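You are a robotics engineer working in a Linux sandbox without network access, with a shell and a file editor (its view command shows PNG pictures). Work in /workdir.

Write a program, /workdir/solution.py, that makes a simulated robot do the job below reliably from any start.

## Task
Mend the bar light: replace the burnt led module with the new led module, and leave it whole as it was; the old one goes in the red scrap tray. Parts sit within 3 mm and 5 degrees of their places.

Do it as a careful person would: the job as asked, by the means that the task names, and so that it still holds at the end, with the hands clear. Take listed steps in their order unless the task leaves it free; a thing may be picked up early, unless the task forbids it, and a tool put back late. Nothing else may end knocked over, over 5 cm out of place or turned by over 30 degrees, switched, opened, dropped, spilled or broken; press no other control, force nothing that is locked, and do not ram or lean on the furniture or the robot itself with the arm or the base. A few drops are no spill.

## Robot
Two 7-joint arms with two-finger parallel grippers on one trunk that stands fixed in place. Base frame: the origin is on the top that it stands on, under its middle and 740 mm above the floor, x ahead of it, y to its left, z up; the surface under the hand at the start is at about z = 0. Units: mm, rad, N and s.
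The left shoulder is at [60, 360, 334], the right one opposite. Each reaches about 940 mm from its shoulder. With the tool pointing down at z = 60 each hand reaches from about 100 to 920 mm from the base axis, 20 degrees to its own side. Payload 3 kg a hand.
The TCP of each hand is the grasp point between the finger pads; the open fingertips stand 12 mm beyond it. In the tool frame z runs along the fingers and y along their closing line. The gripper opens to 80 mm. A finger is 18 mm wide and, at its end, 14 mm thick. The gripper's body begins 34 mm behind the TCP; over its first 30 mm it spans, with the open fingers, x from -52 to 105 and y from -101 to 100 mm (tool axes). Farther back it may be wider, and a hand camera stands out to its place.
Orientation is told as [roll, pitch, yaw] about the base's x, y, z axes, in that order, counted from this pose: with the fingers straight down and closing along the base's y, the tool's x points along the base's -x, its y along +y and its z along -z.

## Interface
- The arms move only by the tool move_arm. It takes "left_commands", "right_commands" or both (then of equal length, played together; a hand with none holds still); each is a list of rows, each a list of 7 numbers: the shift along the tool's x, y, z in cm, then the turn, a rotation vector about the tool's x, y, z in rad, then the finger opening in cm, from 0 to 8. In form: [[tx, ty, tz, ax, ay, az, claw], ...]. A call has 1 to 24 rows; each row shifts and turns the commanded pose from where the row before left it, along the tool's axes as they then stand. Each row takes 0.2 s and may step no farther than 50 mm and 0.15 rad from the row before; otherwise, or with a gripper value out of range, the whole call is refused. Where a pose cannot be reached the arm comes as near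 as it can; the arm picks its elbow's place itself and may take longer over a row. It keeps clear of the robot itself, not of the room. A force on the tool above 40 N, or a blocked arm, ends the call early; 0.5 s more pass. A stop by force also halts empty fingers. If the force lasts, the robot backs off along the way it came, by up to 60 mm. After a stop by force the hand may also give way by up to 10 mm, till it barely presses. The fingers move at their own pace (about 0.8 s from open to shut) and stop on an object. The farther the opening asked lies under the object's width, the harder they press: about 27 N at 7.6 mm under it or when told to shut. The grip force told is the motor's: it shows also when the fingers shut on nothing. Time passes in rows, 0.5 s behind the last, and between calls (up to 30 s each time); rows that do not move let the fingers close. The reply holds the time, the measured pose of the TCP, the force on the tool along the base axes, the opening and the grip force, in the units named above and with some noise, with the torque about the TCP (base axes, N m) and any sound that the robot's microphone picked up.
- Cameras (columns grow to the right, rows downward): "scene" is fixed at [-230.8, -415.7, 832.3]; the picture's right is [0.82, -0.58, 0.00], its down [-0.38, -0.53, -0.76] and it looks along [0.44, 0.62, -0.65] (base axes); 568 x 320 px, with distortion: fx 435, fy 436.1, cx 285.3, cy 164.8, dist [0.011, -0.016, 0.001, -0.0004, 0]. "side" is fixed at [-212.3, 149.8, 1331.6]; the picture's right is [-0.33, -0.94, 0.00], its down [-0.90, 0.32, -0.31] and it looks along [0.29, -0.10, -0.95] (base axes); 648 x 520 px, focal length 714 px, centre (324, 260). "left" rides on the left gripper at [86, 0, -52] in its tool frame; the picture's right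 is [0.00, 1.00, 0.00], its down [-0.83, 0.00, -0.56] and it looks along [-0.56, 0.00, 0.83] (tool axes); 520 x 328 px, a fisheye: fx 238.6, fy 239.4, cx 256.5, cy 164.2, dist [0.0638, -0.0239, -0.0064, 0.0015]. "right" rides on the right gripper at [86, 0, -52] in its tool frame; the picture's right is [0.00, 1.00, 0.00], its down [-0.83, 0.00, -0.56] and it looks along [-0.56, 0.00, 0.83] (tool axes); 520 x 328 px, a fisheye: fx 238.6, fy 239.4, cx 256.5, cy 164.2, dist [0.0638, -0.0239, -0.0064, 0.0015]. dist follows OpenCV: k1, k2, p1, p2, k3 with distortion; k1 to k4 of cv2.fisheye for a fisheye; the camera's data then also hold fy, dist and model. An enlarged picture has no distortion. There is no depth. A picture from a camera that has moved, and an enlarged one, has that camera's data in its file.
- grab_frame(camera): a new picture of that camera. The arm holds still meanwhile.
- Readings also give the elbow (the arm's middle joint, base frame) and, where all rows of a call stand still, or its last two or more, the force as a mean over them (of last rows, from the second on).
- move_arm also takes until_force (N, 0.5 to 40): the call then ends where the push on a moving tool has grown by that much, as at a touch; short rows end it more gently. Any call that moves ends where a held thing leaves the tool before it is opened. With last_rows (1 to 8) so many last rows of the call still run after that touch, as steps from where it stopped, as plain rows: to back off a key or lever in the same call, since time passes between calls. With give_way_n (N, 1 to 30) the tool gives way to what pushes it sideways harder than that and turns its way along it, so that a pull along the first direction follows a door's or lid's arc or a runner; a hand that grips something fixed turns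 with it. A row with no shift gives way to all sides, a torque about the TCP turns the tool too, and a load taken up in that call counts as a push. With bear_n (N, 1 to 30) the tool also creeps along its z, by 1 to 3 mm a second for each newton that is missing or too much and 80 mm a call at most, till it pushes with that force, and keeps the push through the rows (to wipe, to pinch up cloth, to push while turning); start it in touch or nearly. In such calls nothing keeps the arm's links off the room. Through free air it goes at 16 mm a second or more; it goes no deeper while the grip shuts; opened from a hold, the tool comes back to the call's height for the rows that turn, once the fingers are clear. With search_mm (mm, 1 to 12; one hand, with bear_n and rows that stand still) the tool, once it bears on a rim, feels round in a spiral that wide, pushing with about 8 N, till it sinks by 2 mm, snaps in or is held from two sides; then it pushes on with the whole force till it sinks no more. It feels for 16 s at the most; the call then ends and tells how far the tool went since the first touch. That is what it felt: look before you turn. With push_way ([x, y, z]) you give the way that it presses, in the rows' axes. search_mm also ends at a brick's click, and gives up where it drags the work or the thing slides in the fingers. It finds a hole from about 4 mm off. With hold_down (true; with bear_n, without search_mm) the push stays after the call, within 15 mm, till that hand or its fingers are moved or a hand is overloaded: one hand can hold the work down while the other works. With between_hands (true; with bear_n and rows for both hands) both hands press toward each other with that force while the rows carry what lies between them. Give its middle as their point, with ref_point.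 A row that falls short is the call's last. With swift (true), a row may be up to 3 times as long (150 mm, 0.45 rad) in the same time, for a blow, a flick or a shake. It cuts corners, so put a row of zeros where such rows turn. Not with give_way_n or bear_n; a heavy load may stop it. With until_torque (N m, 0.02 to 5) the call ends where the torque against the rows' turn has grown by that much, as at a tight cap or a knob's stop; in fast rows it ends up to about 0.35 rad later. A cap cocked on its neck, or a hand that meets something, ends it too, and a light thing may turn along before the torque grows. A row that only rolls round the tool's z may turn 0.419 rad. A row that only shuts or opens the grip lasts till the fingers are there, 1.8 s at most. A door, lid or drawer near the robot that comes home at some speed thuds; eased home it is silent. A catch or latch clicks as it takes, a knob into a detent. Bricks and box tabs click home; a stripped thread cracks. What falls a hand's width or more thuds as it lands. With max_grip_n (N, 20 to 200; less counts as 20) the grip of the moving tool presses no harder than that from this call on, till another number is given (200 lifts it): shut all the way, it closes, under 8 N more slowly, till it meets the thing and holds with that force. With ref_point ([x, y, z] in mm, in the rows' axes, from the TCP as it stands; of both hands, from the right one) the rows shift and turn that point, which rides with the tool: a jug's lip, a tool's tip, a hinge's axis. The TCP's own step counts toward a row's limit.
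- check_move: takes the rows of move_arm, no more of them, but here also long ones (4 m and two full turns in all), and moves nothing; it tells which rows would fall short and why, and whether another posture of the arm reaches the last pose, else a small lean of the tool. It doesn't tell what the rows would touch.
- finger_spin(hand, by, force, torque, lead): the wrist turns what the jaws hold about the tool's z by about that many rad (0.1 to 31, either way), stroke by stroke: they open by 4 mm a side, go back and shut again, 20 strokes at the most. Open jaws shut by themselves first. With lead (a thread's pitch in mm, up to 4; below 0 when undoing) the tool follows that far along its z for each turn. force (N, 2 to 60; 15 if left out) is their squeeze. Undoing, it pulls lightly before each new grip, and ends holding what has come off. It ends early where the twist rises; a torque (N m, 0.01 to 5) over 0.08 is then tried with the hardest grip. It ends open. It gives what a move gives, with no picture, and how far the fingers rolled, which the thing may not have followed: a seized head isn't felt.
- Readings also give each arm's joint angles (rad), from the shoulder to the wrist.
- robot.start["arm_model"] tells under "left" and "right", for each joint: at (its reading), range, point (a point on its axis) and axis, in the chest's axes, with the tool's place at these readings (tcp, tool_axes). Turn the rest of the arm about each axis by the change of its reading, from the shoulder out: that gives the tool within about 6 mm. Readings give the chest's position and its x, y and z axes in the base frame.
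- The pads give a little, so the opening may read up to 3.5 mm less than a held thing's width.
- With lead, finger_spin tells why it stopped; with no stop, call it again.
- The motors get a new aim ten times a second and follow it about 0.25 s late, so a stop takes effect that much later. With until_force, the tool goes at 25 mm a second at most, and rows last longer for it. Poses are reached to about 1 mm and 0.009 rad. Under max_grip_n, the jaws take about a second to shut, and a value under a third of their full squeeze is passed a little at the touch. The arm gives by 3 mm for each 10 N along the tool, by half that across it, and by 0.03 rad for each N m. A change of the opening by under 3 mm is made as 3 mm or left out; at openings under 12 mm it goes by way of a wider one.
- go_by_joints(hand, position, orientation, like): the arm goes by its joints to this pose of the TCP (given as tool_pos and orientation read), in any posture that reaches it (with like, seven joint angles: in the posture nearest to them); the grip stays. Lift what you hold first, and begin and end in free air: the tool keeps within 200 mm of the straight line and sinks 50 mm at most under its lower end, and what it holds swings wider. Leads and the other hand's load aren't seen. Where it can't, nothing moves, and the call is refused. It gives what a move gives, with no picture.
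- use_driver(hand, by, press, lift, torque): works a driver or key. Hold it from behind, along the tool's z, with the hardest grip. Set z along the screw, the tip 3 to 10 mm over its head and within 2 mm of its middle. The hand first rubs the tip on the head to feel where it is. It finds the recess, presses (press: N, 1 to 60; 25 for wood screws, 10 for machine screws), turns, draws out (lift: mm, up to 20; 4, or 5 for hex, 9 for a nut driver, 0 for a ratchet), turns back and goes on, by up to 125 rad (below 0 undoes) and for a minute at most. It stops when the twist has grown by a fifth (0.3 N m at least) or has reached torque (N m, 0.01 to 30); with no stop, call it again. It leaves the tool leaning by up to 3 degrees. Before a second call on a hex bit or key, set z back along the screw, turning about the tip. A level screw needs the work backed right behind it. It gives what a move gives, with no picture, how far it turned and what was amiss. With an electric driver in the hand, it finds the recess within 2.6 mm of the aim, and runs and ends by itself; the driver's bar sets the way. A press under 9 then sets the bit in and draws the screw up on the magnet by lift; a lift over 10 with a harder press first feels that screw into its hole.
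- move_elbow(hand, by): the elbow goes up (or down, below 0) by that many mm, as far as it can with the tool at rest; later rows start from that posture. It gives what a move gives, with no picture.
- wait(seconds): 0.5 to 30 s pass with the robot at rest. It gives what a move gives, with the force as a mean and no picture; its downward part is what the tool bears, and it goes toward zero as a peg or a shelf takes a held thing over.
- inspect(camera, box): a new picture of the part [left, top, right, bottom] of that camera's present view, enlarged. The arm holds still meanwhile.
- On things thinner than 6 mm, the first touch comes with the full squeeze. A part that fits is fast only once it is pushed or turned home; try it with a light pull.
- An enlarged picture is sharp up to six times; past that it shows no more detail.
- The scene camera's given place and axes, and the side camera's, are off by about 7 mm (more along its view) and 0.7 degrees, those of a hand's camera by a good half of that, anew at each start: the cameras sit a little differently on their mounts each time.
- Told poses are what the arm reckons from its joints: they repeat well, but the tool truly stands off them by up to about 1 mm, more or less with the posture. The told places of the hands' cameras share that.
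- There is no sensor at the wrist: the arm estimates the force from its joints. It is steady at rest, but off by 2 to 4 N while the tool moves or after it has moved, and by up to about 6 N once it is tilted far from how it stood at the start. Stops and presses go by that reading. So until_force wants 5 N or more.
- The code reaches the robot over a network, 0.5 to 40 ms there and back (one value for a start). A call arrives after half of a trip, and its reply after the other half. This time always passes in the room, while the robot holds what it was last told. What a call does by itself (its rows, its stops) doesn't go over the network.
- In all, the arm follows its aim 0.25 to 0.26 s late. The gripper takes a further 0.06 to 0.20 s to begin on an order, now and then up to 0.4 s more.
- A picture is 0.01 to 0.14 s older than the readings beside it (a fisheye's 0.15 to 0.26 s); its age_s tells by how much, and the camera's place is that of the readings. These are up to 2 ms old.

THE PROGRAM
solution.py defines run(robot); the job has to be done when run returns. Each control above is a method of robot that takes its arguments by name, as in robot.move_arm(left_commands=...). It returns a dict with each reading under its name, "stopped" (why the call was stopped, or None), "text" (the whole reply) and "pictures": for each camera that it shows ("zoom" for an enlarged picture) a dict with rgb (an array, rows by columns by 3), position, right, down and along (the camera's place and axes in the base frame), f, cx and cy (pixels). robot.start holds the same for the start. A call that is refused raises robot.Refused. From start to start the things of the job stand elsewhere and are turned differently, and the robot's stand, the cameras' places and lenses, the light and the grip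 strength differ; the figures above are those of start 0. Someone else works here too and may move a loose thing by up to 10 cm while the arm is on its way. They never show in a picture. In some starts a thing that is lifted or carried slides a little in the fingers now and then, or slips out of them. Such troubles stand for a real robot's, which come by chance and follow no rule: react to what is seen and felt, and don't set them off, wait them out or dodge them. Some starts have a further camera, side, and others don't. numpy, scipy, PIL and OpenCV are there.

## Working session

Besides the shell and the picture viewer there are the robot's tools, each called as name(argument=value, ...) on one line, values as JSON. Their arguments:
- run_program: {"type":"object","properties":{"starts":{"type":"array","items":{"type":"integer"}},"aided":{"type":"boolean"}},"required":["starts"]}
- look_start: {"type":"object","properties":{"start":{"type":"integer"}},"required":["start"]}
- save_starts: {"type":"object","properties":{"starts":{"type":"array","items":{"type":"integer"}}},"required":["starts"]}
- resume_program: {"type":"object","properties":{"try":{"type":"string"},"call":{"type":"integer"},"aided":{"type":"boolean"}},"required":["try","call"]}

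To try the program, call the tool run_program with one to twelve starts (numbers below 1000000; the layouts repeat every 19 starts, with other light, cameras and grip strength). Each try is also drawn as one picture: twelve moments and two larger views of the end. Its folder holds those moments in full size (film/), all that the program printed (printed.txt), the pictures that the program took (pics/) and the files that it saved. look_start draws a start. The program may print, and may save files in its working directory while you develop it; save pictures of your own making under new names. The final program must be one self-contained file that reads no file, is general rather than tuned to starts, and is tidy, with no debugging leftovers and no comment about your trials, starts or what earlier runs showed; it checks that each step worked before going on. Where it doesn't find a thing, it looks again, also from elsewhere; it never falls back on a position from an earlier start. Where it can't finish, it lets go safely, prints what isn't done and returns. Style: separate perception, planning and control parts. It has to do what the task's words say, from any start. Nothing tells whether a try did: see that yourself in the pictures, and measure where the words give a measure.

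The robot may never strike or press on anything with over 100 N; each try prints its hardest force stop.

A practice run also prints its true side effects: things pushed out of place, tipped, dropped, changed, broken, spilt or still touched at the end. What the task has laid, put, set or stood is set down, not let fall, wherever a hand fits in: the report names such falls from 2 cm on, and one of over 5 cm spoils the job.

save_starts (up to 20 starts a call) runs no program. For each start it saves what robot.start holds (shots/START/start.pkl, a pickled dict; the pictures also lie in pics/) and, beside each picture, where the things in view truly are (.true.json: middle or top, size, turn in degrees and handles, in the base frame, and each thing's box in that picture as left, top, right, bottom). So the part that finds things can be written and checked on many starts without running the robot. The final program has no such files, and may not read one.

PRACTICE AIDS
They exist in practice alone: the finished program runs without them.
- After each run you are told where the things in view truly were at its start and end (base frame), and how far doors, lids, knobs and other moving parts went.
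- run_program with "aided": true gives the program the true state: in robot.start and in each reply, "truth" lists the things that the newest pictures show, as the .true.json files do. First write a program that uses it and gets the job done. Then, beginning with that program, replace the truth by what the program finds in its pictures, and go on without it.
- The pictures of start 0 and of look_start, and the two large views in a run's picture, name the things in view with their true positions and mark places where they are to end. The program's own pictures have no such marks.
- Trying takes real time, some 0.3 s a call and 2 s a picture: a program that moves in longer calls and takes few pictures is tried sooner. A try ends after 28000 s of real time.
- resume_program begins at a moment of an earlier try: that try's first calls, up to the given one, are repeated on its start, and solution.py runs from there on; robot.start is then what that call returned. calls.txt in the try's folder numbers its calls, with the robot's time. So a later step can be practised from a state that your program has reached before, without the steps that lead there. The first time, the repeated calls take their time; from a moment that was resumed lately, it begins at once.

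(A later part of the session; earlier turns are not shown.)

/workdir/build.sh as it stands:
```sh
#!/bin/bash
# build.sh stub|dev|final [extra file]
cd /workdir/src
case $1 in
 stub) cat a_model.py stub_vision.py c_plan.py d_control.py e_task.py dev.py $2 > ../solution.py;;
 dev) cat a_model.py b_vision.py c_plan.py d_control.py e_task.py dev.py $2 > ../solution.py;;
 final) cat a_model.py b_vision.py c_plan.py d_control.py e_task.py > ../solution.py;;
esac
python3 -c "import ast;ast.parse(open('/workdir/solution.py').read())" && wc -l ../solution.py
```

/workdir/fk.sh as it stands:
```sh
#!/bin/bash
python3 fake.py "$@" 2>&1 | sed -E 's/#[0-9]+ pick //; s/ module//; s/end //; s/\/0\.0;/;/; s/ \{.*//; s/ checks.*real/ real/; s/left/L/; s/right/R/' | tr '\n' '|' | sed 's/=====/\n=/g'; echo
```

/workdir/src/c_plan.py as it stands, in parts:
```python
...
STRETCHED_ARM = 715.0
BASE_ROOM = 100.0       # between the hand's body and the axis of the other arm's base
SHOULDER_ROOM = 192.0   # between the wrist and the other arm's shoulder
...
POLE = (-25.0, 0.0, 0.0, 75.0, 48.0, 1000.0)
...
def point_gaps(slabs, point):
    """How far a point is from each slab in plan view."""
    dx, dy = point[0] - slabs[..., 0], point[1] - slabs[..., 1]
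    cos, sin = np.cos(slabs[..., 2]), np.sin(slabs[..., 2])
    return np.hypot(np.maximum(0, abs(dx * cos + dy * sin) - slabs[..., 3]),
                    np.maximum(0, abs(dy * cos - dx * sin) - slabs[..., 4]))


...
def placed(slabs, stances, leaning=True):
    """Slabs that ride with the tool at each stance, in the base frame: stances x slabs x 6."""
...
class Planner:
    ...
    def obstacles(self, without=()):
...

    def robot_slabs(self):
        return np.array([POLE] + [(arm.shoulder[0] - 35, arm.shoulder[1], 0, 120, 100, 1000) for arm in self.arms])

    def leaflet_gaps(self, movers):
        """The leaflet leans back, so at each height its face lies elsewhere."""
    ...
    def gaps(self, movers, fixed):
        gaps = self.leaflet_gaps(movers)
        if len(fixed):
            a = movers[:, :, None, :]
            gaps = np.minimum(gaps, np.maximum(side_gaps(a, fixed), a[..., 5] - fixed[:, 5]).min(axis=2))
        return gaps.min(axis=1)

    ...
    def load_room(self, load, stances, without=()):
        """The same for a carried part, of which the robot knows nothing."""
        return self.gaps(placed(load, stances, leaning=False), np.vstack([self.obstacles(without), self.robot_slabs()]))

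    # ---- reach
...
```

View /workdir/v/m1.png

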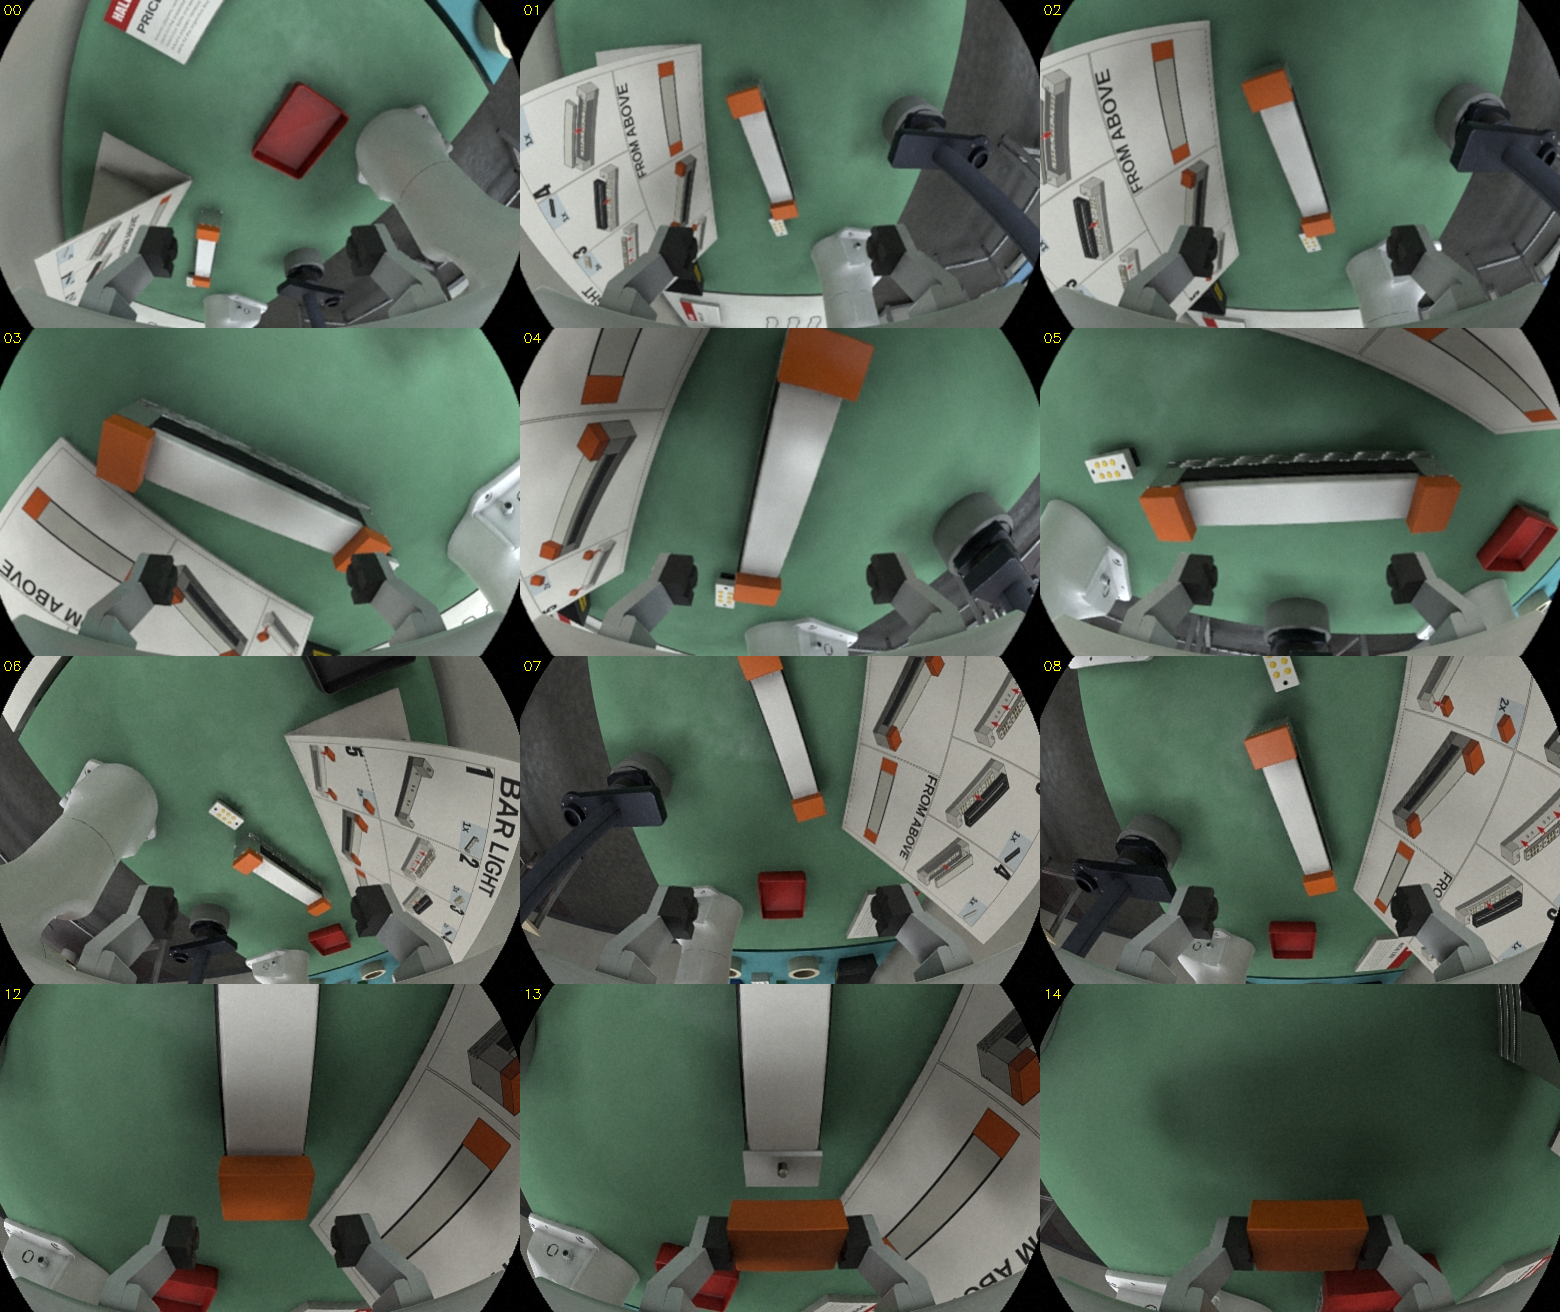

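View /workdir/v/m2.png

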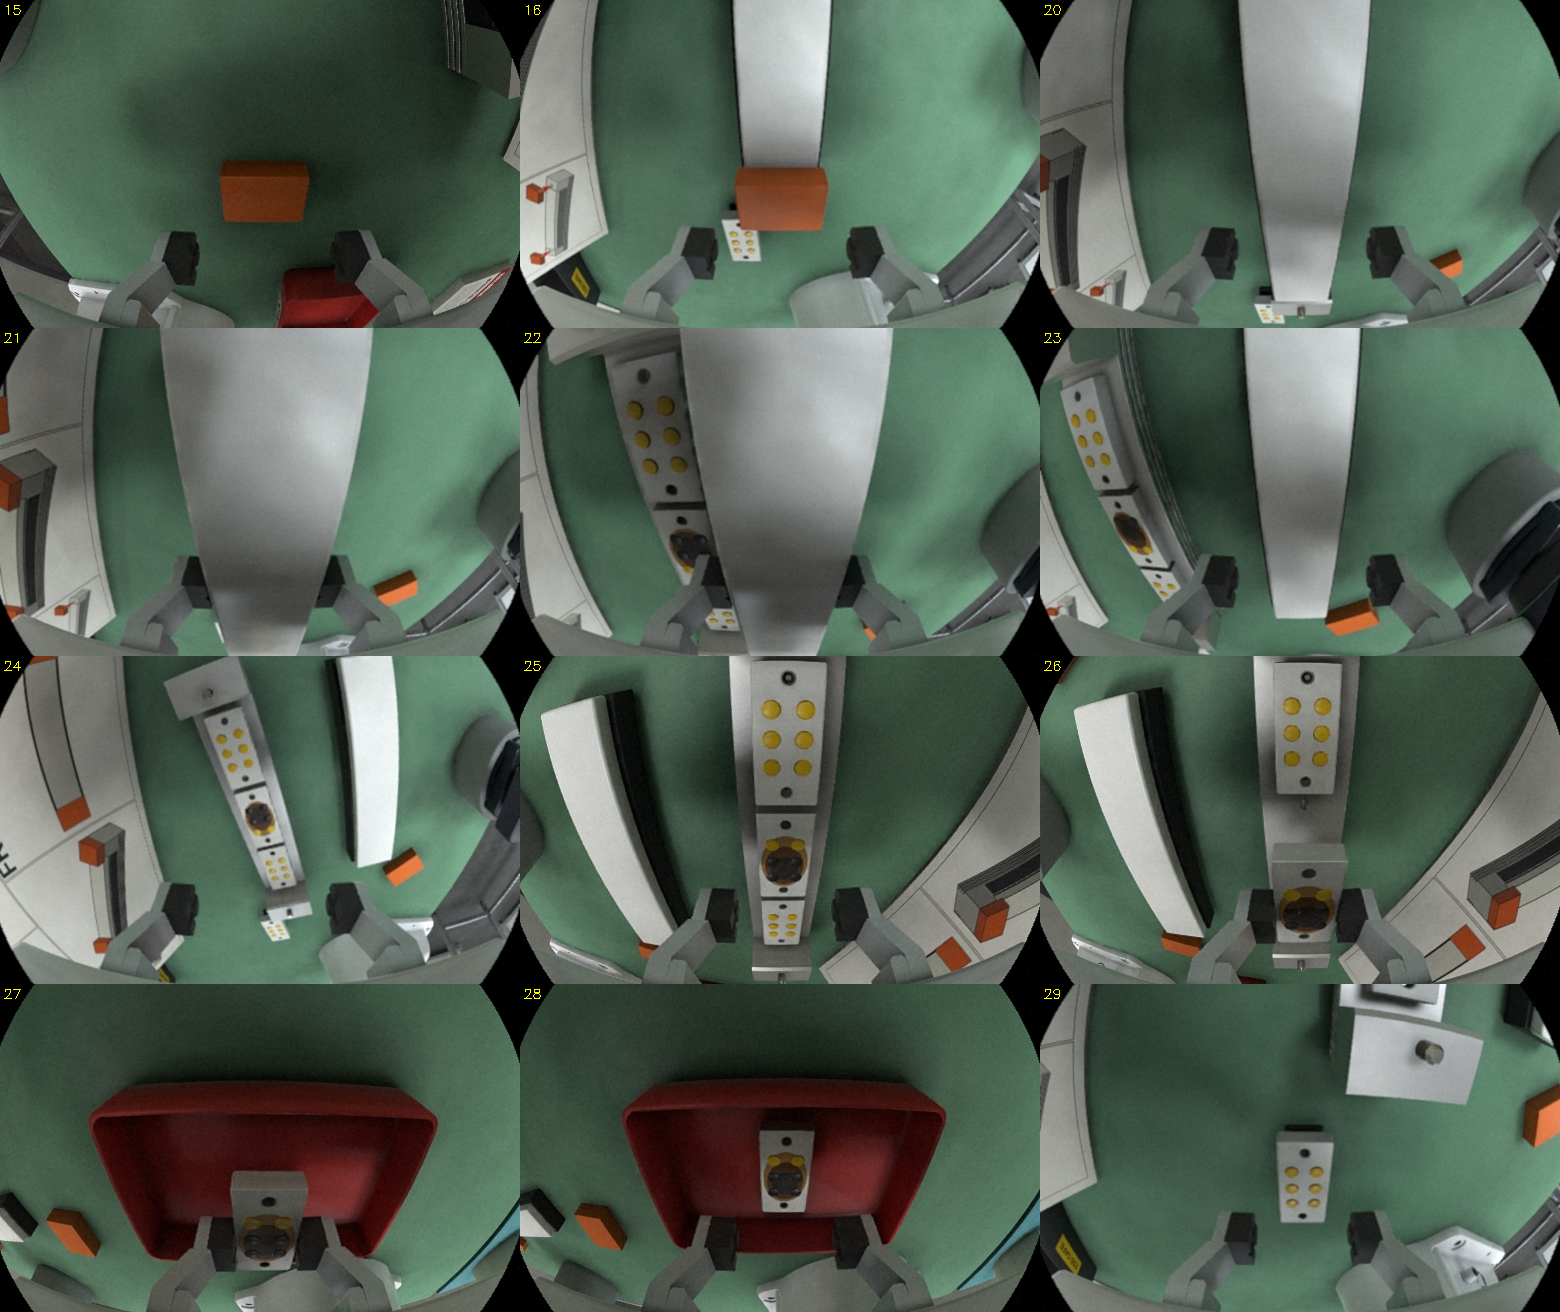

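View /workdir/v/m3.png

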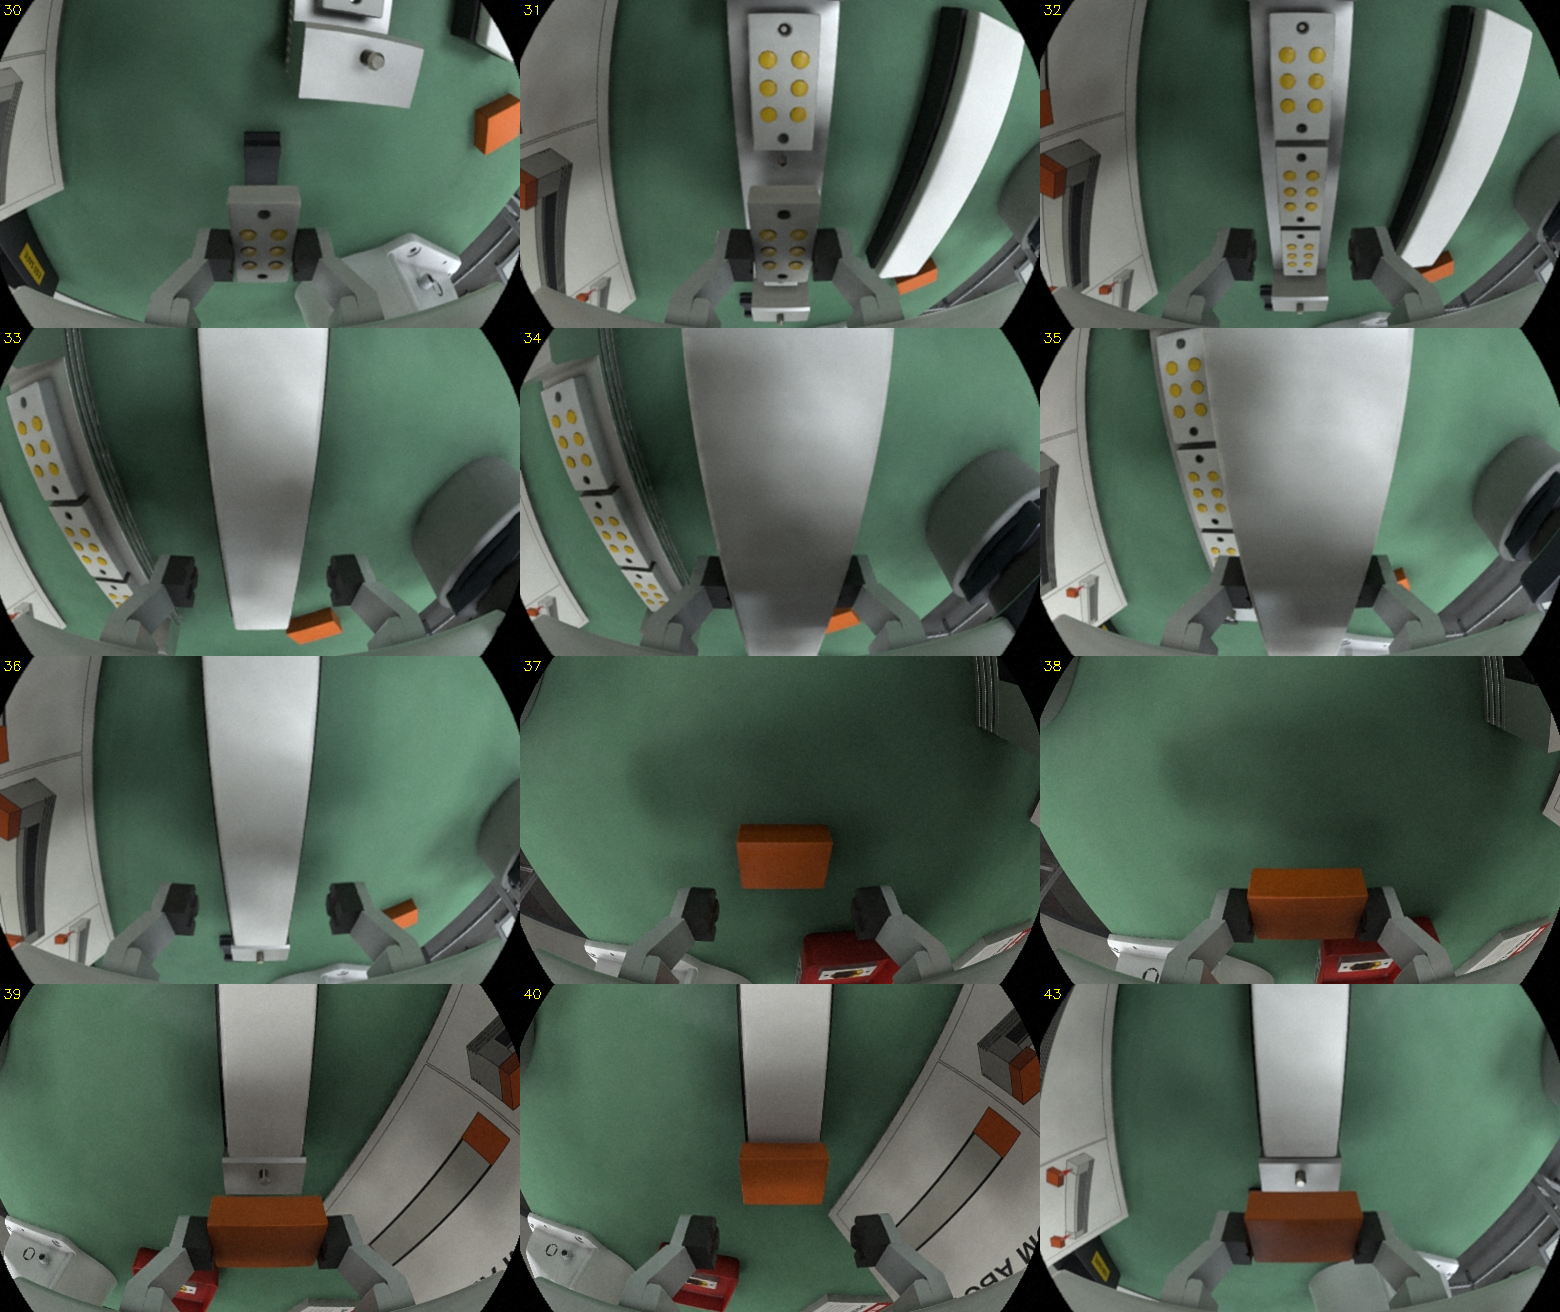

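```bash
cd /workdir && python3 - <<'E'
import re
p='src/c_plan.py'; s=open(p).read()
s=s.replace('''    def robot_slabs(self):
        return np.array([POLE] + [(arm.shoulder[0] - 35, arm.shoulder[1], 0, 120, 100, 1000) for arm in self.arms])

''','')
s=s.replace('''        return self.gaps(placed(load, stances, leaning=False), np.vstack([self.obstacles(without), self.robot_slabs()]))
''','''        movers = placed(load, stances, leaning=False)
        feet = [(arm.shoulder[0] - 80, arm.shoulder[1], 0, 80, 100, 1000) for arm in self.arms]
        radius = np.interp(movers[..., 5], (130, 230), (BASE_RADIUS, SHOULDER_RADIUS))
        bases = [(point_gaps(movers, arm.shoulder) - radius).min(axis=1) for arm in self.arms]
        return np.minimum.reduce([self.gaps(movers, np.vstack([self.obstacles(without), POLE, feet])), *bases])
''')
s=s.replace('''BASE_ROOM = 100.0 ''','''BASE_RADIUS = 80.0
SHOULDER_RADIUS = 135.0
BASE_ROOM = 100.0 ''')
open(p,'w').write(s)
E
(./fk.sh 9 10 15 16 18 109 111 > /tmp/a.txt &  ./fk.sh 112 118 121 123 10:1 18:-1 > /tmp/b.txt; wait); cat /tmp/a.txt /tmp/b.txt
```

```text
= 9|shift [28.  0.]|R clip g0/3.1; aside|R clip g0/0.0/-0.2; aside|R cover g10/3.1; aside|slot 0|R burnt g0/3.1; aside*|L burnt g0/3.1; scrap|R new g0/3.1; seat|R cover g10/3.1; seat|R clip g0/3.1; seat|R clip g0/0.0/-0.2; seat|calls 257 real 9 cpu 10|
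= 10|L clip g0/0.0; aside|R clip g0/0.0; aside|R cover g10/3.1; aside|slot 0|L burnt g0/0.0; scrap|R new g-20/3.1/-0.12; seat|R cover g10/3.1; seat|L clip g0/0.0; seat|R clip g0/0.0; seat|calls 240 real 5 cpu 14|
= 15|shift [ 16. -24.]|R clip g0/3.1; aside|R clip g0/0.0/-0.12; aside|R cover g10/3.1; aside|slot 0|R burnt g0/3.1; aside*|L burnt g0/3.1; scrap|R new g0/1.6; aside*|R new g0/3.1; seat|R cover g10/3.1; seat|R clip g0/3.1; seat|R clip g0/0.0/-0.12; seat|calls 281 real 12 cpu 26|
= 16|L clip g0/0.0; aside|R clip g0/0.0/-0.2; aside|R cover g10/3.1; aside|slot 0|L burnt g-20/3.1/-0.12; scrap|R new g0/3.1/-0.12; seat|R cover g10/3.1; seat|R clip g0/3.1; seat|R clip g0/0.0/-0.2; seat|calls 232 real 6 cpu 32|
= 18|L clip g0/0.0; aside|R clip g0/0.0; aside|R cover g10/3.1; aside|slot 0|L burnt g0/0.0; scrap|R new g-12/3.1/-0.12; seat|R cover g10/3.1; seat|L clip g0/0.0; seat|R clip g0/0.0; seat|calls 239 real 5 cpu 37|
= 109|shift [ 20. -32.]|R clip g0/3.1; aside|R clip g0/0.0/-0.3; aside|R cover g10/3.1; aside|again: the R arm has nowhere to put the cover|aside|setback: the R arm has nowhere to put the cover|slot 0|R burnt g0/3.1; scrap|setback: neither arm can move the new|setback: neither arm can move the new|setback: neither arm can move the new|setback: neither arm can move the new|setback: neither arm can move the new|Not finished: too many setbacks|calls 137 real 113 cpu 150|
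= 111|L clip g0/0.0; aside|L clip g0/3.1; aside|L cover g10/0.0; aside|slot -1|L burnt g0/0.0; scrap|R new g0/-1.6/-0.12; aside*|R new g0/3.1; seat|R cover g10/3.1; seat|L clip g0/0.0; seat|L clip g0/3.1; seat|calls 247 real 6 cpu 156|

= 112|L clip g0/0.0; aside|R clip g0/0.0; aside|R cover g10/3.1; aside|slot 0|L burnt g-12/0.0; scrap|setback: neither arm can move the new|setback: neither arm can move the new|setback: neither arm can move the new|setback: neither arm can move the new|setback: neither arm can move the new|setback: neither arm can move the new|Not finished: too many setbacks|calls 141 real 6 cpu 7|
= 118|shift [-16. -24.]|R clip g0/3.1; aside|R clip g0/0.0; aside|R cover g10/3.1; aside|slot 0|R burnt g0/3.1; scrap|setback: neither arm can move the new|setback: neither arm can move the new|setback: neither arm can move the new|setback: neither arm can move the new|setback: neither arm can move the new|setback: neither arm can move the new|Not finished: too many setbacks|calls 144 real 12 cpu 19|
= 121|shift [ -8. -16.]|L clip g0/0.0; aside|L clip g0/3.1; aside|L cover g10/0.0; aside|slot 0|L burnt g0/0.0; scrap|setback: neither arm can move the new|setback: neither arm can move the new|setback: neither arm can move the new|setback: neither arm can move the new|setback: neither arm can move the new|setback: neither arm can move the new|Not finished: too many setbacks|calls 141 real 4 cpu 23|
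= 123|L clip g0/0.0; aside|R clip g0/0.0; aside|R cover g10/3.1; aside|slot -1|L burnt g0/3.1/-0.2; scrap|setback: neither arm can move the new|setback: neither arm can move the new|setback: neither arm can move the new|setback: neither arm can move the new|setback: neither arm can move the new|setback: neither arm can move the new|Not finished: too many setbacks|calls 139 real 6 cpu 28|
= 10:1|L clip g0/0.0; aside|R clip g0/0.0; aside|R cover g10/3.1; aside|slot 1|L burnt g0/0.0; scrap|R new g-12/3.1/-0.2; seat|R cover g10/3.1; seat|L clip g0/0.0; seat|R clip g0/0.0; seat|calls 241 real 5 cpu 33|
= 18:-1|L clip g0/0.0; aside|R clip g0/0.0; aside|R cover g10/3.1; aside|slot -1|L burnt g0/3.1/-0.12; scrap|R new g-12/3.1/-0.12; seat|R cover g10/3.1; seat|L clip g0/0.0; seat|R clip g0/0.0; seat|calls 239 real 5 cpu 38|
```

```bash
cd /workdir && ./build.sh stub
```

```text
1350 ../solution.py
```

run_program(starts=[1,3,9,10,15,16], aided=true)

```text
start 1: the program ran to its end; ended at 450 s after 371 calls; force stops 0; side effects: bl burnt is still touched; picture: runs/016_start1/film.png
truly, at the start (base frame, mm): bar light housing middle [159.0, -108.0, 26.0], turned -45.0 degrees; led module middle [143.0, 205.0, 17.0], turned -75.0 degrees; glare frame middle [159.0, -108.0, 25.0], turned -45.0 degrees; opal diffuser middle [159.0, -108.0, 36.0], turned -45.0 degrees; end clip middle [85.0, -36.0, 52.0], turned -45.0 degrees; end clip middle [232.0, -181.0, 52.0], turned -45.0 degrees; scrap top [230.0, -390.0, 4.0], turned -90.0 degrees; leaflet middle [447.0, -38.0, 133.0], turned -103.0 degrees; price list book middle [500.0, -510.0, 8.0], turned -94.0 degrees; red scrap tray middle [230.0, -390.0, 15.0], turned -90.0 degrees; cream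 tape roll middle [300.0, -800.0, 24.0], turned -90.0 degrees; black antistatic tote middle [500.0, 340.0, 28.0], turned -91.0 degrees
truly, at the end (base frame, mm): bar light housing middle [159.0, -108.0, 26.0], turned -45.0 degrees; led module middle [116.0, -66.0, 21.0], turned -45.0 degrees; led module middle [143.0, 205.0, 17.0], turned -75.0 degrees; led module middle [201.0, -150.0, 21.0], turned -45.0 degrees; glare frame middle [258.0, 120.0, 9.0], turned 0.0 degrees; opal diffuser middle [258.0, 120.0, 20.0], turned 0.0 degrees; end clip middle [150.0, 48.0, 8.0], turned 45.0 degrees; end clip middle [258.0, 12.0, 8.0], turned -45.0 degrees; burnt led module middle [78.0, -156.0, 30.0], turned -45.0 degrees; scrap top [230.0, -390.0, 4.0], turned -90.0 degrees; red scrap tray middle [230.0, -390.0, 15.0], turned -90.0 degrees; cream tape roll middle [300.0, -800.0, 24.0], turned -90.0 degrees; leaflet middle [447.0, -38.0, 133.0], turned -103.0 degrees; boxed spare lens middle [140.0, -925.0, 20.0], turned -84.0 degrees; black antistatic tote middle [500.0, -880.0, 28.0], turned -85.0 degrees
o put the burnt module
aside
#182 pick left burnt module g0/0.0/-0.12; scrap
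again: the left arm has nowhere to put the burnt module
aside
#207 pick left burnt module g0/0.0/-0.12; scrap
again: the left arm has nowhere to put the burnt module
aside
#232 pick left burnt module g0/0.0/-0.12; scrap
again: the left arm has nowhere to put the burnt module
aside
#257 pick left burnt module g0/0.0/-0.12; scrap
again: the left arm has nowhere to put the burnt module
aside
#282 pick left burnt module g0/0.0/-0.12; scrap
again: the left arm has nowhere to put the burnt module
aside
#307 pick left burnt module g0/0.0/-0.12; scrap
again: the left arm has nowhere to put the burnt module
aside
#332 pick left burnt module g0/0.0/-0.12; scrap
again: the left arm has nowhere to put the burnt module
aside
#357 pick left burnt module g0/0.0/-0.12; scrap
Traceback (most recent call last):
  File "solution.py", line 1338, in run
    MAIN(job)
    ~~~~^^^^^
  File "solution.py", line 1348, in MAIN
    job.mend()
    ~~~~~~~~^^
  File "solution.py", line 1261, in mend
    self.transfer(*move)
    ~~~~~~~~~~~~~^^^^^^^
  File "solution.py", line 1226, in transfer
    self.deliver(arm, stage, grasp)
    ~~~~~~~~~~~~^^^^^^^^^^^^^^^^^^^
  File "solution.py", line 1233, in deliver
    return self.place(arm, goal, grasp)
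           ~~~~~~~~~~^^^^^^^^^^^^^^^^^^
  File "solution.py", line 1335, in wrapped
    return _f(*a)
  File "solution.py", line 1163, in place
    target = self.approach(arm, pose_of, anchor)
  File "solution.py", line 1119, in approach
    view = next(self.views_from(arm, planner.peeks(arm, target)), None)
  File "solution.py", line 986, in views_from
    yield self.look_from(arm, stance)
          ~~~~~~~~~~~~~~^^^^^^^^^^^^^
  File "solution.py", line 979, in look_from
    self.go(arm, stance, settle=2)
    ~~~~~~~^^^^^^^^^^^^^^^^^^^^^^^
  File "solution.py", line 973, in go
    path = self.planner.route(arm, goal, then)
  File "solution.py", line 530, in route
    if path is None or arm.can_follow(path + list(then)):
                       ~~~~~~~~~~~~~~^^^^^^^^^^^^^^^^^^^
  File "solution.py", line 886, in can_follow
    reply = self.robot.check_move(**{self.name + "_commands": self._rows(stances)})
  File "solution.py", line 1298, in call
    if self.n > 900 or self.failed > 60: raise SystemError("too long")
                                         ^^^^^^^^^^^^^^^^^^^^^^^^^^^^^
SystemError: too long
calls 371 checks 116 failed 61 pics 67 t 445.4 real 918 cpu 121

start 3: the program ran to its end; ended at 337 s after 257 calls; force stops 0; side effects: none; picture: runs/016_start3/film.png
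truly, at the start (base frame, mm): bar light housing middle [118.0, -89.0, 26.0], turned -95.0 degrees; led module middle [243.0, 271.0, 17.0], turned -64.0 degrees; glare frame middle [118.0, -89.0, 25.0], turned -95.0 degrees; opal diffuser middle [118.0, -89.0, 36.0], turned -95.0 degrees; end clip middle [127.0, 13.0, 52.0], turned -95.0 degrees; end clip middle [110.0, -192.0, 52.0], turned -95.0 degrees; scrap top [230.0, -290.0, 4.0], turned -90.0 degrees; leaflet middle [472.0, -46.0, 133.0], turned -80.0 degrees; price list book middle [500.0, -410.0, 8.0], turned -94.0 degrees; red scrap tray middle [230.0, -290.0, 15.0], turned -90.0 degrees
truly, at the end (base frame, mm): bar light housing middle [135.0, -89.0, 26.0], turned -95.0 degrees; led module middle [135.0, -90.0, 21.0], turned 85.0 degrees; glare frame middle [136.0, -90.0, 25.0], turned -95.0 degrees; opal diffuser middle [135.0, -90.0, 36.0], turned -95.0 degrees; end clip middle [144.0, 13.0, 52.0], turned -95.0 degrees; end clip middle [127.0, -192.0, 52.0], turned -95.0 degrees; burnt led module middle [231.0, -282.0, 9.0], turned -150.0 degrees; scrap top [230.0, -290.0, 4.0], turned -90.0 degrees; cream tape roll middle [300.0, -700.0, 24.0], turned -90.0 degrees; boxed spare lens middle [140.0, -825.0, 20.0], turned -84.0 degrees; boxed suction cups middle [220.0, -940.0, 17.0], turned -87.0 degrees; black antistatic tote middle [500.0, -780.0, 28.0], turned -85.0 degrees; price list book middle [500.0, 810.0, 8.0], turned -96.0 degrees
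shift [20.  0.]
#56 pick left end clip g0/0.0/-0.12; aside
#76 pick left end clip g0/3.1/0.0; aside
#96 pick left cover g10/0.0/0.0; aside
  hold off cover [ 1.2 -0.2  3.8] tilt 1
slot 0
#118 pick left burnt module g0/0.0/0.0; scrap
#139 pick right new module g0/3.1/-0.12; seat
  hold off new module [-1.7  0.9  3.3] tilt 0
#164 pick left cover g10/0.0/0.0; seat
#190 pick left end clip g0/0.0/-0.12;   #199 STOP pick/follow: stopped in row 1 (left hand): the held thing left the tool; the commanded pose is now the 
setback: the end clip slipped out of the fingers
#200 hunt end clip
#203 pick left end clip g0/0.0/-0.12; seat
#225 pick left end clip g0/3.1/0.0; setback: the end clip lies elsewhere
#229 pick right end clip g0/0.0/0.0; seat
  hold off end clip [-0.4 -0.5  0.5] tilt 1
calls 257 checks 47 failed 0 pics 50 t 336.6 real 720 cpu 6

start 9: the program ran to its end; ended at 329 s after 258 calls; force stops 0; side effects: none; picture: runs/016_start9/film.png
truly, at the start (base frame, mm): bar light housing middle [125.0, 126.0, 26.0], turned -95.0 degrees; led module middle [241.0, 245.0, 17.0], turned -120.0 degrees; glare frame middle [125.0, 126.0, 25.0], turned -95.0 degrees; opal diffuser middle [125.0, 126.0, 36.0], turned -95.0 degrees; end clip middle [135.0, 228.0, 52.0], turned -95.0 degrees; end clip middle [115.0, 23.0, 52.0], turned -95.0 degrees; scrap top [230.0, -190.0, 4.0], turned -90.0 degrees; leaflet middle [473.0, 84.0, 133.0], turned -101.0 degrees; black antistatic tote middle [500.0, 540.0, 28.0], turned -91.0 degrees
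truly, at the end (base frame, mm): bar light housing middle [152.0, 125.0, 26.0], turned -95.0 degrees; led module middle [151.0, 125.0, 21.0], turned -95.0 degrees; glare frame middle [152.0, 124.0, 25.0], turned -95.0 degrees; opal diffuser middle [152.0, 124.0, 36.0], turned -95.0 degrees; end clip middle [161.0, 227.0, 52.0], turned -95.0 degrees; end clip middle [143.0, 22.0, 52.0], turned -95.0 degrees; burnt led module middle [229.0, -190.0, 9.0], turned -180.0 degrees; scrap top [230.0, -190.0, 4.0], turned -90.0 degrees; boxed suction cups middle [220.0, -840.0, 17.0], turned -87.0 degrees; cream tape roll middle [300.0, -600.0, 24.0], turned -90.0 degrees; boxed spare lens middle [140.0, -725.0, 20.0], turned -84.0 degrees; boxed test probes middle [125.0, -845.0, 13.0], turned -95.0 degrees; black antistatic tote middle [500.0, -680.0, 28.0], turned -85.0 degrees
shift [28.  0.]
#60 pick right end clip g0/3.1/0.0; aside
#80 pick right end clip g0/0.0/-0.2; aside
#100 pick right cover g10/3.1/0.0; aside
slot 0
#122 pick right burnt module g0/3.1/0.0; aside*
#143 pick left burnt module g0/3.1/0.0; scrap
#167 pick right new module g0/3.1/0.0;   hold off new module [-1.4  0.2 -0.6] tilt 0
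seat
#190 pick right cover g10/3.1/0.0; seat
#212 pick right end clip g0/3.1/0.0; seat
#233 pick right end clip g0/0.0/-0.2; seat
calls 258 checks 47 failed 0 pics 51 t 329.4 real 702 cpu 11

start 10: the program ran to its end; ended at 143 s after 123 calls; force stops 5, the hardest at 46 N; side effects: none; picture: runs/016_start10/film.png
truly, at the start (base frame, mm): bar light housing middle [154.0, 13.0, 26.0], turned -106.0 degrees; led module middle [97.0, 228.0, 17.0], turned -53.0 degrees; glare frame middle [154.0, 13.0, 25.0], turned -106.0 degrees; opal diffuser middle [154.0, 13.0, 36.0], turned -106.0 degrees; end clip middle [182.0, 112.0, 52.0], turned -106.0 degrees; end clip middle [126.0, -86.0, 52.0], turned -106.0 degrees; scrap top [230.0, -240.0, 4.0], turned -90.0 degrees; leaflet middle [486.0, 5.0, 133.0], turned -92.0 degrees; black antistatic tote middle [500.0, 490.0, 28.0], turned -91.0 degrees; price list book middle [500.0, -360.0, 8.0], turned -94.0 degrees
truly, at the end (base frame, mm): bar light housing middle [258.0, 87.0, 26.0], turned -104.0 degrees; led module middle [273.0, 145.0, 21.0], turned -104.0 degrees; led module middle [97.0, 228.0, 17.0], turned -53.0 degrees; led module middle [243.0, 29.0, 21.0], turned -104.0 degrees; glare frame middle [270.0, 313.0, 9.0], turned -135.0 degrees; opal diffuser middle [270.0, 314.0, 20.0], turned -135.0 degrees; end clip middle [385.0, 355.0, 16.0], turned -101.0 degrees; end clip middle [115.0, -145.0, 8.0], turned -105.0 degrees; burnt led module middle [258.0, 87.0, 21.0], turned -104.0 degrees; scrap top [230.0, -240.0, 4.0], turned -90.0 degrees; module rest middle [97.0, 228.0, 6.0], turned 37.0 degrees; leaflet middle [486.0, 5.0, 133.0], turned -92.0 degrees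; red scrap tray middle [230.0, -240.0, 15.0], turned -90.0 degrees
#43 pick left end clip g0/0.0/0.0; aside
#65 pick right end clip g0/0.0/0.0; no pop
  hold off end clip [ 0.5 -0.2  2. ] tilt 6
aside
  #86 STOP place/approach/go/follow: stopped in row 9 (right hand): the force on the tool passed its limit at 43 N (the reading
again: the right arm was stopped on its way
aside
  #88 STOP place/approach/go/follow: stopped in row 3 (right hand): the force on the tool passed its limit at 45 N (the reading
again: the right arm was stopped on its way
aside
  #90 STOP place/approach/go/follow: stopped in row 3 (right hand): the force on the tool passed its limit at 46 N (the reading
again: the right arm was stopped on its way
aside
  #92 STOP place/approach/go/follow: stopped in row 3 (right hand): the force on the tool passed its limit at 43 N (the reading
again: the right arm was stopped on its way
aside
  #94 STOP place/approach/go/follow: stopped in row 3 (right hand): the force on the tool passed its limit at 46 N (the reading
setback: the right arm was stopped on its way
#95 pick right cover g10/3.1/0.0; setback: the bar light lies elsewhere
#101 pick right cover g10/3.1/0.0; aside
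  hold off cover [ 0.7  0.4 -1.9] tilt 12
slot 0
setback: neither arm can move the burnt module
setback: neither arm can move the burnt module
setback: neither arm can move the burnt module
setback: neither arm can move the burnt module
Not finished: too many setbacks
calls 123 checks 29 failed 0 pics 24 t 142.6 real 431 cpu 12

start 15: the program ran to its end; ended at 359 s after 316 calls; force stops 0; side effects: bl led1 is still touched; picture: runs/016_start15/film.png
truly, at the start (base frame, mm): bar light housing middle [145.0, 143.0, 26.0], turned -101.0 degrees; led module middle [267.0, 173.0, 17.0], turned -80.0 degrees; glare frame middle [145.0, 143.0, 25.0], turned -101.0 degrees; opal diffuser middle [145.0, 143.0, 36.0], turned -101.0 degrees; end clip middle [165.0, 244.0, 52.0], turned -101.0 degrees; end clip middle [125.0, 42.0, 52.0], turned -101.0 degrees; scrap top [185.0, -164.0, 4.0], turned 123.0 degrees; leaflet middle [417.0, 100.0, 133.0], turned -88.0 degrees; black antistatic tote middle [500.0, 440.0, 28.0], turned -91.0 degrees; price list book middle [500.0, 810.0, 8.0], turned -96.0 degrees
truly, at the end (base frame, mm): bar light housing middle [158.0, 120.0, 26.0], turned -101.0 degrees; led module middle [170.0, 179.0, 21.0], turned -101.0 degrees; led module middle [245.0, 85.0, 30.0], turned -75.0 degrees; led module middle [147.0, 61.0, 21.0], turned -101.0 degrees; glare frame middle [365.0, -264.0, 9.0], turned 180.0 degrees; opal diffuser middle [365.0, -263.0, 20.0], turned 180.0 degrees; end clip middle [179.0, 230.0, 57.0], turned -102.0 degrees; end clip middle [221.0, -36.0, 8.0], turned -75.0 degrees; burnt led module middle [186.0, -164.0, 9.0], turned -147.0 degrees; scrap top [185.0, -164.0, 4.0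], turned 123.0 degrees; module rest middle [267.0, 173.0, 6.0], turned 10.0 degrees; leaflet middle [417.0, 100.0, 133.0], turned -88.0 degrees; red scrap tray middle [185.0, -164.0, 15.0], turned 123.0 degrees; black antistatic tote middle [500.0, 440.0, 28.0], turned -91.0 degrees; price list book middle [500.0, 810.0, 8.0], turned -96.0 degrees
ick right end clip g0/3.1/0.0; aside
#80 pick right end clip g0/0.0/-0.2; aside
again: the right arm has nowhere to put the end clip
aside
setback: the right arm has nowhere to put the end clip
#108 pick right cover g10/3.1/0.0; aside
  hold off cover [0.5 0.2 4.2] tilt 2
slot 0
#136 pick right burnt module g0/3.1/0.0; aside*
#157 pick left burnt module g0/0.0/0.0; scrap
#182 pick right new module g0/1.6/0.0; aside*
again: the right arm has nowhere to put the new module
aside
#216 pick right new module g0/1.6/0.0; aside*
again: the right arm has nowhere to put the new module
aside
#244 pick right new module g0/1.6/0.0; aside*
again: the right arm has nowhere to put the new module
aside
#272 pick right new module g0/1.6/0.0; aside*
again: the right arm has nowhere to put the new module
aside
#300 pick right new module g0/1.6/0.0; aside*
Traceback (most recent call last):
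  File "solution.py", line 1338, in run
    MAIN(job)
    ~~~~^^^^^
  File "solution.py", line 1348, in MAIN
    job.mend()
    ~~~~~~~~^^
  File "solution.py", line 1261, in mend
    self.transfer(*move)
    ~~~~~~~~~~~~~^^^^^^^
  File "solution.py", line 1226, in transfer
    self.deliver(arm, stage, grasp)
    ~~~~~~~~~~~~^^^^^^^^^^^^^^^^^^^
  File "solution.py", line 1233, in deliver
    return self.place(arm, goal, grasp)
           ~~~~~~~~~~^^^^^^^^^^^^^^^^^^
  File "solution.py", line 1335, in wrapped
    return _f(*a)
  File "solution.py", line 1163, in place
    target = self.approach(arm, pose_of, anchor)
  File "solution.py", line 1119, in approach
    view = next(self.views_from(arm, planner.peeks(arm, target)), None)
  File "solution.py", line 986, in views_from
    yield self.look_from(arm, stance)
          ~~~~~~~~~~~~~~^^^^^^^^^^^^^
  File "solution.py", line 979, in look_from
    self.go(arm, stance, settle=2)
    ~~~~~~~^^^^^^^^^^^^^^^^^^^^^^^
  File "solution.py", line 973, in go
    path = self.planner.route(arm, goal, then)
  File "solution.py", line 530, in route
    if path is None or arm.can_follow(path + list(then)):
                       ~~~~~~~~~~~~~~^^^^^^^^^^^^^^^^^^^
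  File "solution.py", line 886, in can_follow
    reply = self.robot.check_move(**{self.name + "_commands": self._rows(stances)})
  File "solution.py", line 1298, in call
    if self.n > 900 or self.failed > 60: raise SystemError("too long")
                                         ^^^^^^^^^^^^^^^^^^^^^^^^^^^^^
SystemError: too long
calls 316 checks 106 failed 61 pics 51 t 358.8 real 722 cpu 55

start 16: the program ran to its end; ended at 229 s after 192 calls; force stops 0; side effects: bl frame is still touched; picture: runs/016_start16/film.png
truly, at the start (base frame, mm): bar light housing middle [137.0, 116.0, 26.0], turned -64.0 degrees; led module middle [210.0, 294.0, 17.0], turned -65.0 degrees; glare frame middle [137.0, 116.0, 25.0], turned -64.0 degrees; opal diffuser middle [137.0, 116.0, 36.0], turned -64.0 degrees; end clip middle [92.0, 209.0, 52.0], turned -64.0 degrees; end clip middle [183.0, 23.0, 52.0], turned -64.0 degrees; scrap top [230.0, -190.0, 4.0], turned -90.0 degrees; leaflet middle [399.0, 153.0, 133.0], turned -96.0 degrees; black antistatic tote middle [500.0, 540.0, 28.0], turned -91.0 degrees; red scrap tray middle [230.0, -190.0, 15.0], turned -90.0 degrees; price list book middle [500.0, -310.0, 8.0], turned -94.0 degrees; module rest middle [210.0, 294.0, 6.0], turned 25.0 degrees
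truly, at the end (base frame, mm): bar light housing middle [137.0, 116.0, 26.0], turned -64.0 degrees; led module middle [111.0, 170.0, 21.0], turned -64.0 degrees; led module middle [210.0, 294.0, 17.0], turned -65.0 degrees; led module middle [164.0, 62.0, 21.0], turned -64.0 degrees; glare frame middle [187.0, 145.0, 165.0], turned 30.0 degrees; opal diffuser middle [187.0, 145.0, 176.0], turned 31.0 degrees; end clip middle [54.0, 132.0, 8.0], turned -150.0 degrees; end clip middle [162.0, -72.0, 8.0], turned -60.0 degrees; burnt led module middle [137.0, 116.0, 21.0], turned -64.0 degrees; scrap top [230.0, -190.0, 4.0], turned -90.0 degrees; leaflet middle [399.0, 153.0, 133.0], turned -96.0 degrees; red scrap tray middle [230.0, -190.0, 15.0], turned -90.0 degrees
#43 pick left end clip g0/0.0/0.0; aside
#65 pick right end clip g0/0.0/-0.2; aside
#91 pick right cover g10/3.1/0.0; aside
  hold off cover [1.1 0.4 0.1] tilt 5
again: the cover came to rest too high
aside
  hold off cover [-0.4  0.8 -0.5] tilt 6
again: the cover came to rest too high
aside
  hold off cover [-0.5 -0.3 -1.5] tilt 5
again: the cover came to rest too high
aside
  hold off cover [-0.2 -0.5  0.4] tilt 4
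again: the cover came to rest too high
aside
  hold off cover [-0.6  0.3  0.3] tilt 4
setback: the cover came to rest too high
#144 hunt bar light
setback: the burnt module was not made out
#153 hunt bar light
setback: the burnt module was not made out
#165 hunt bar light
setback: the burnt module was not made out
#177 hunt bar light
setback: the burnt module was not made out
#189 hunt bar light
setback: the burnt module was not made out
Not finished: too many setbacks
calls 192 checks 50 failed 0 pics 45 t 228.8 real 516 cpu 13
```

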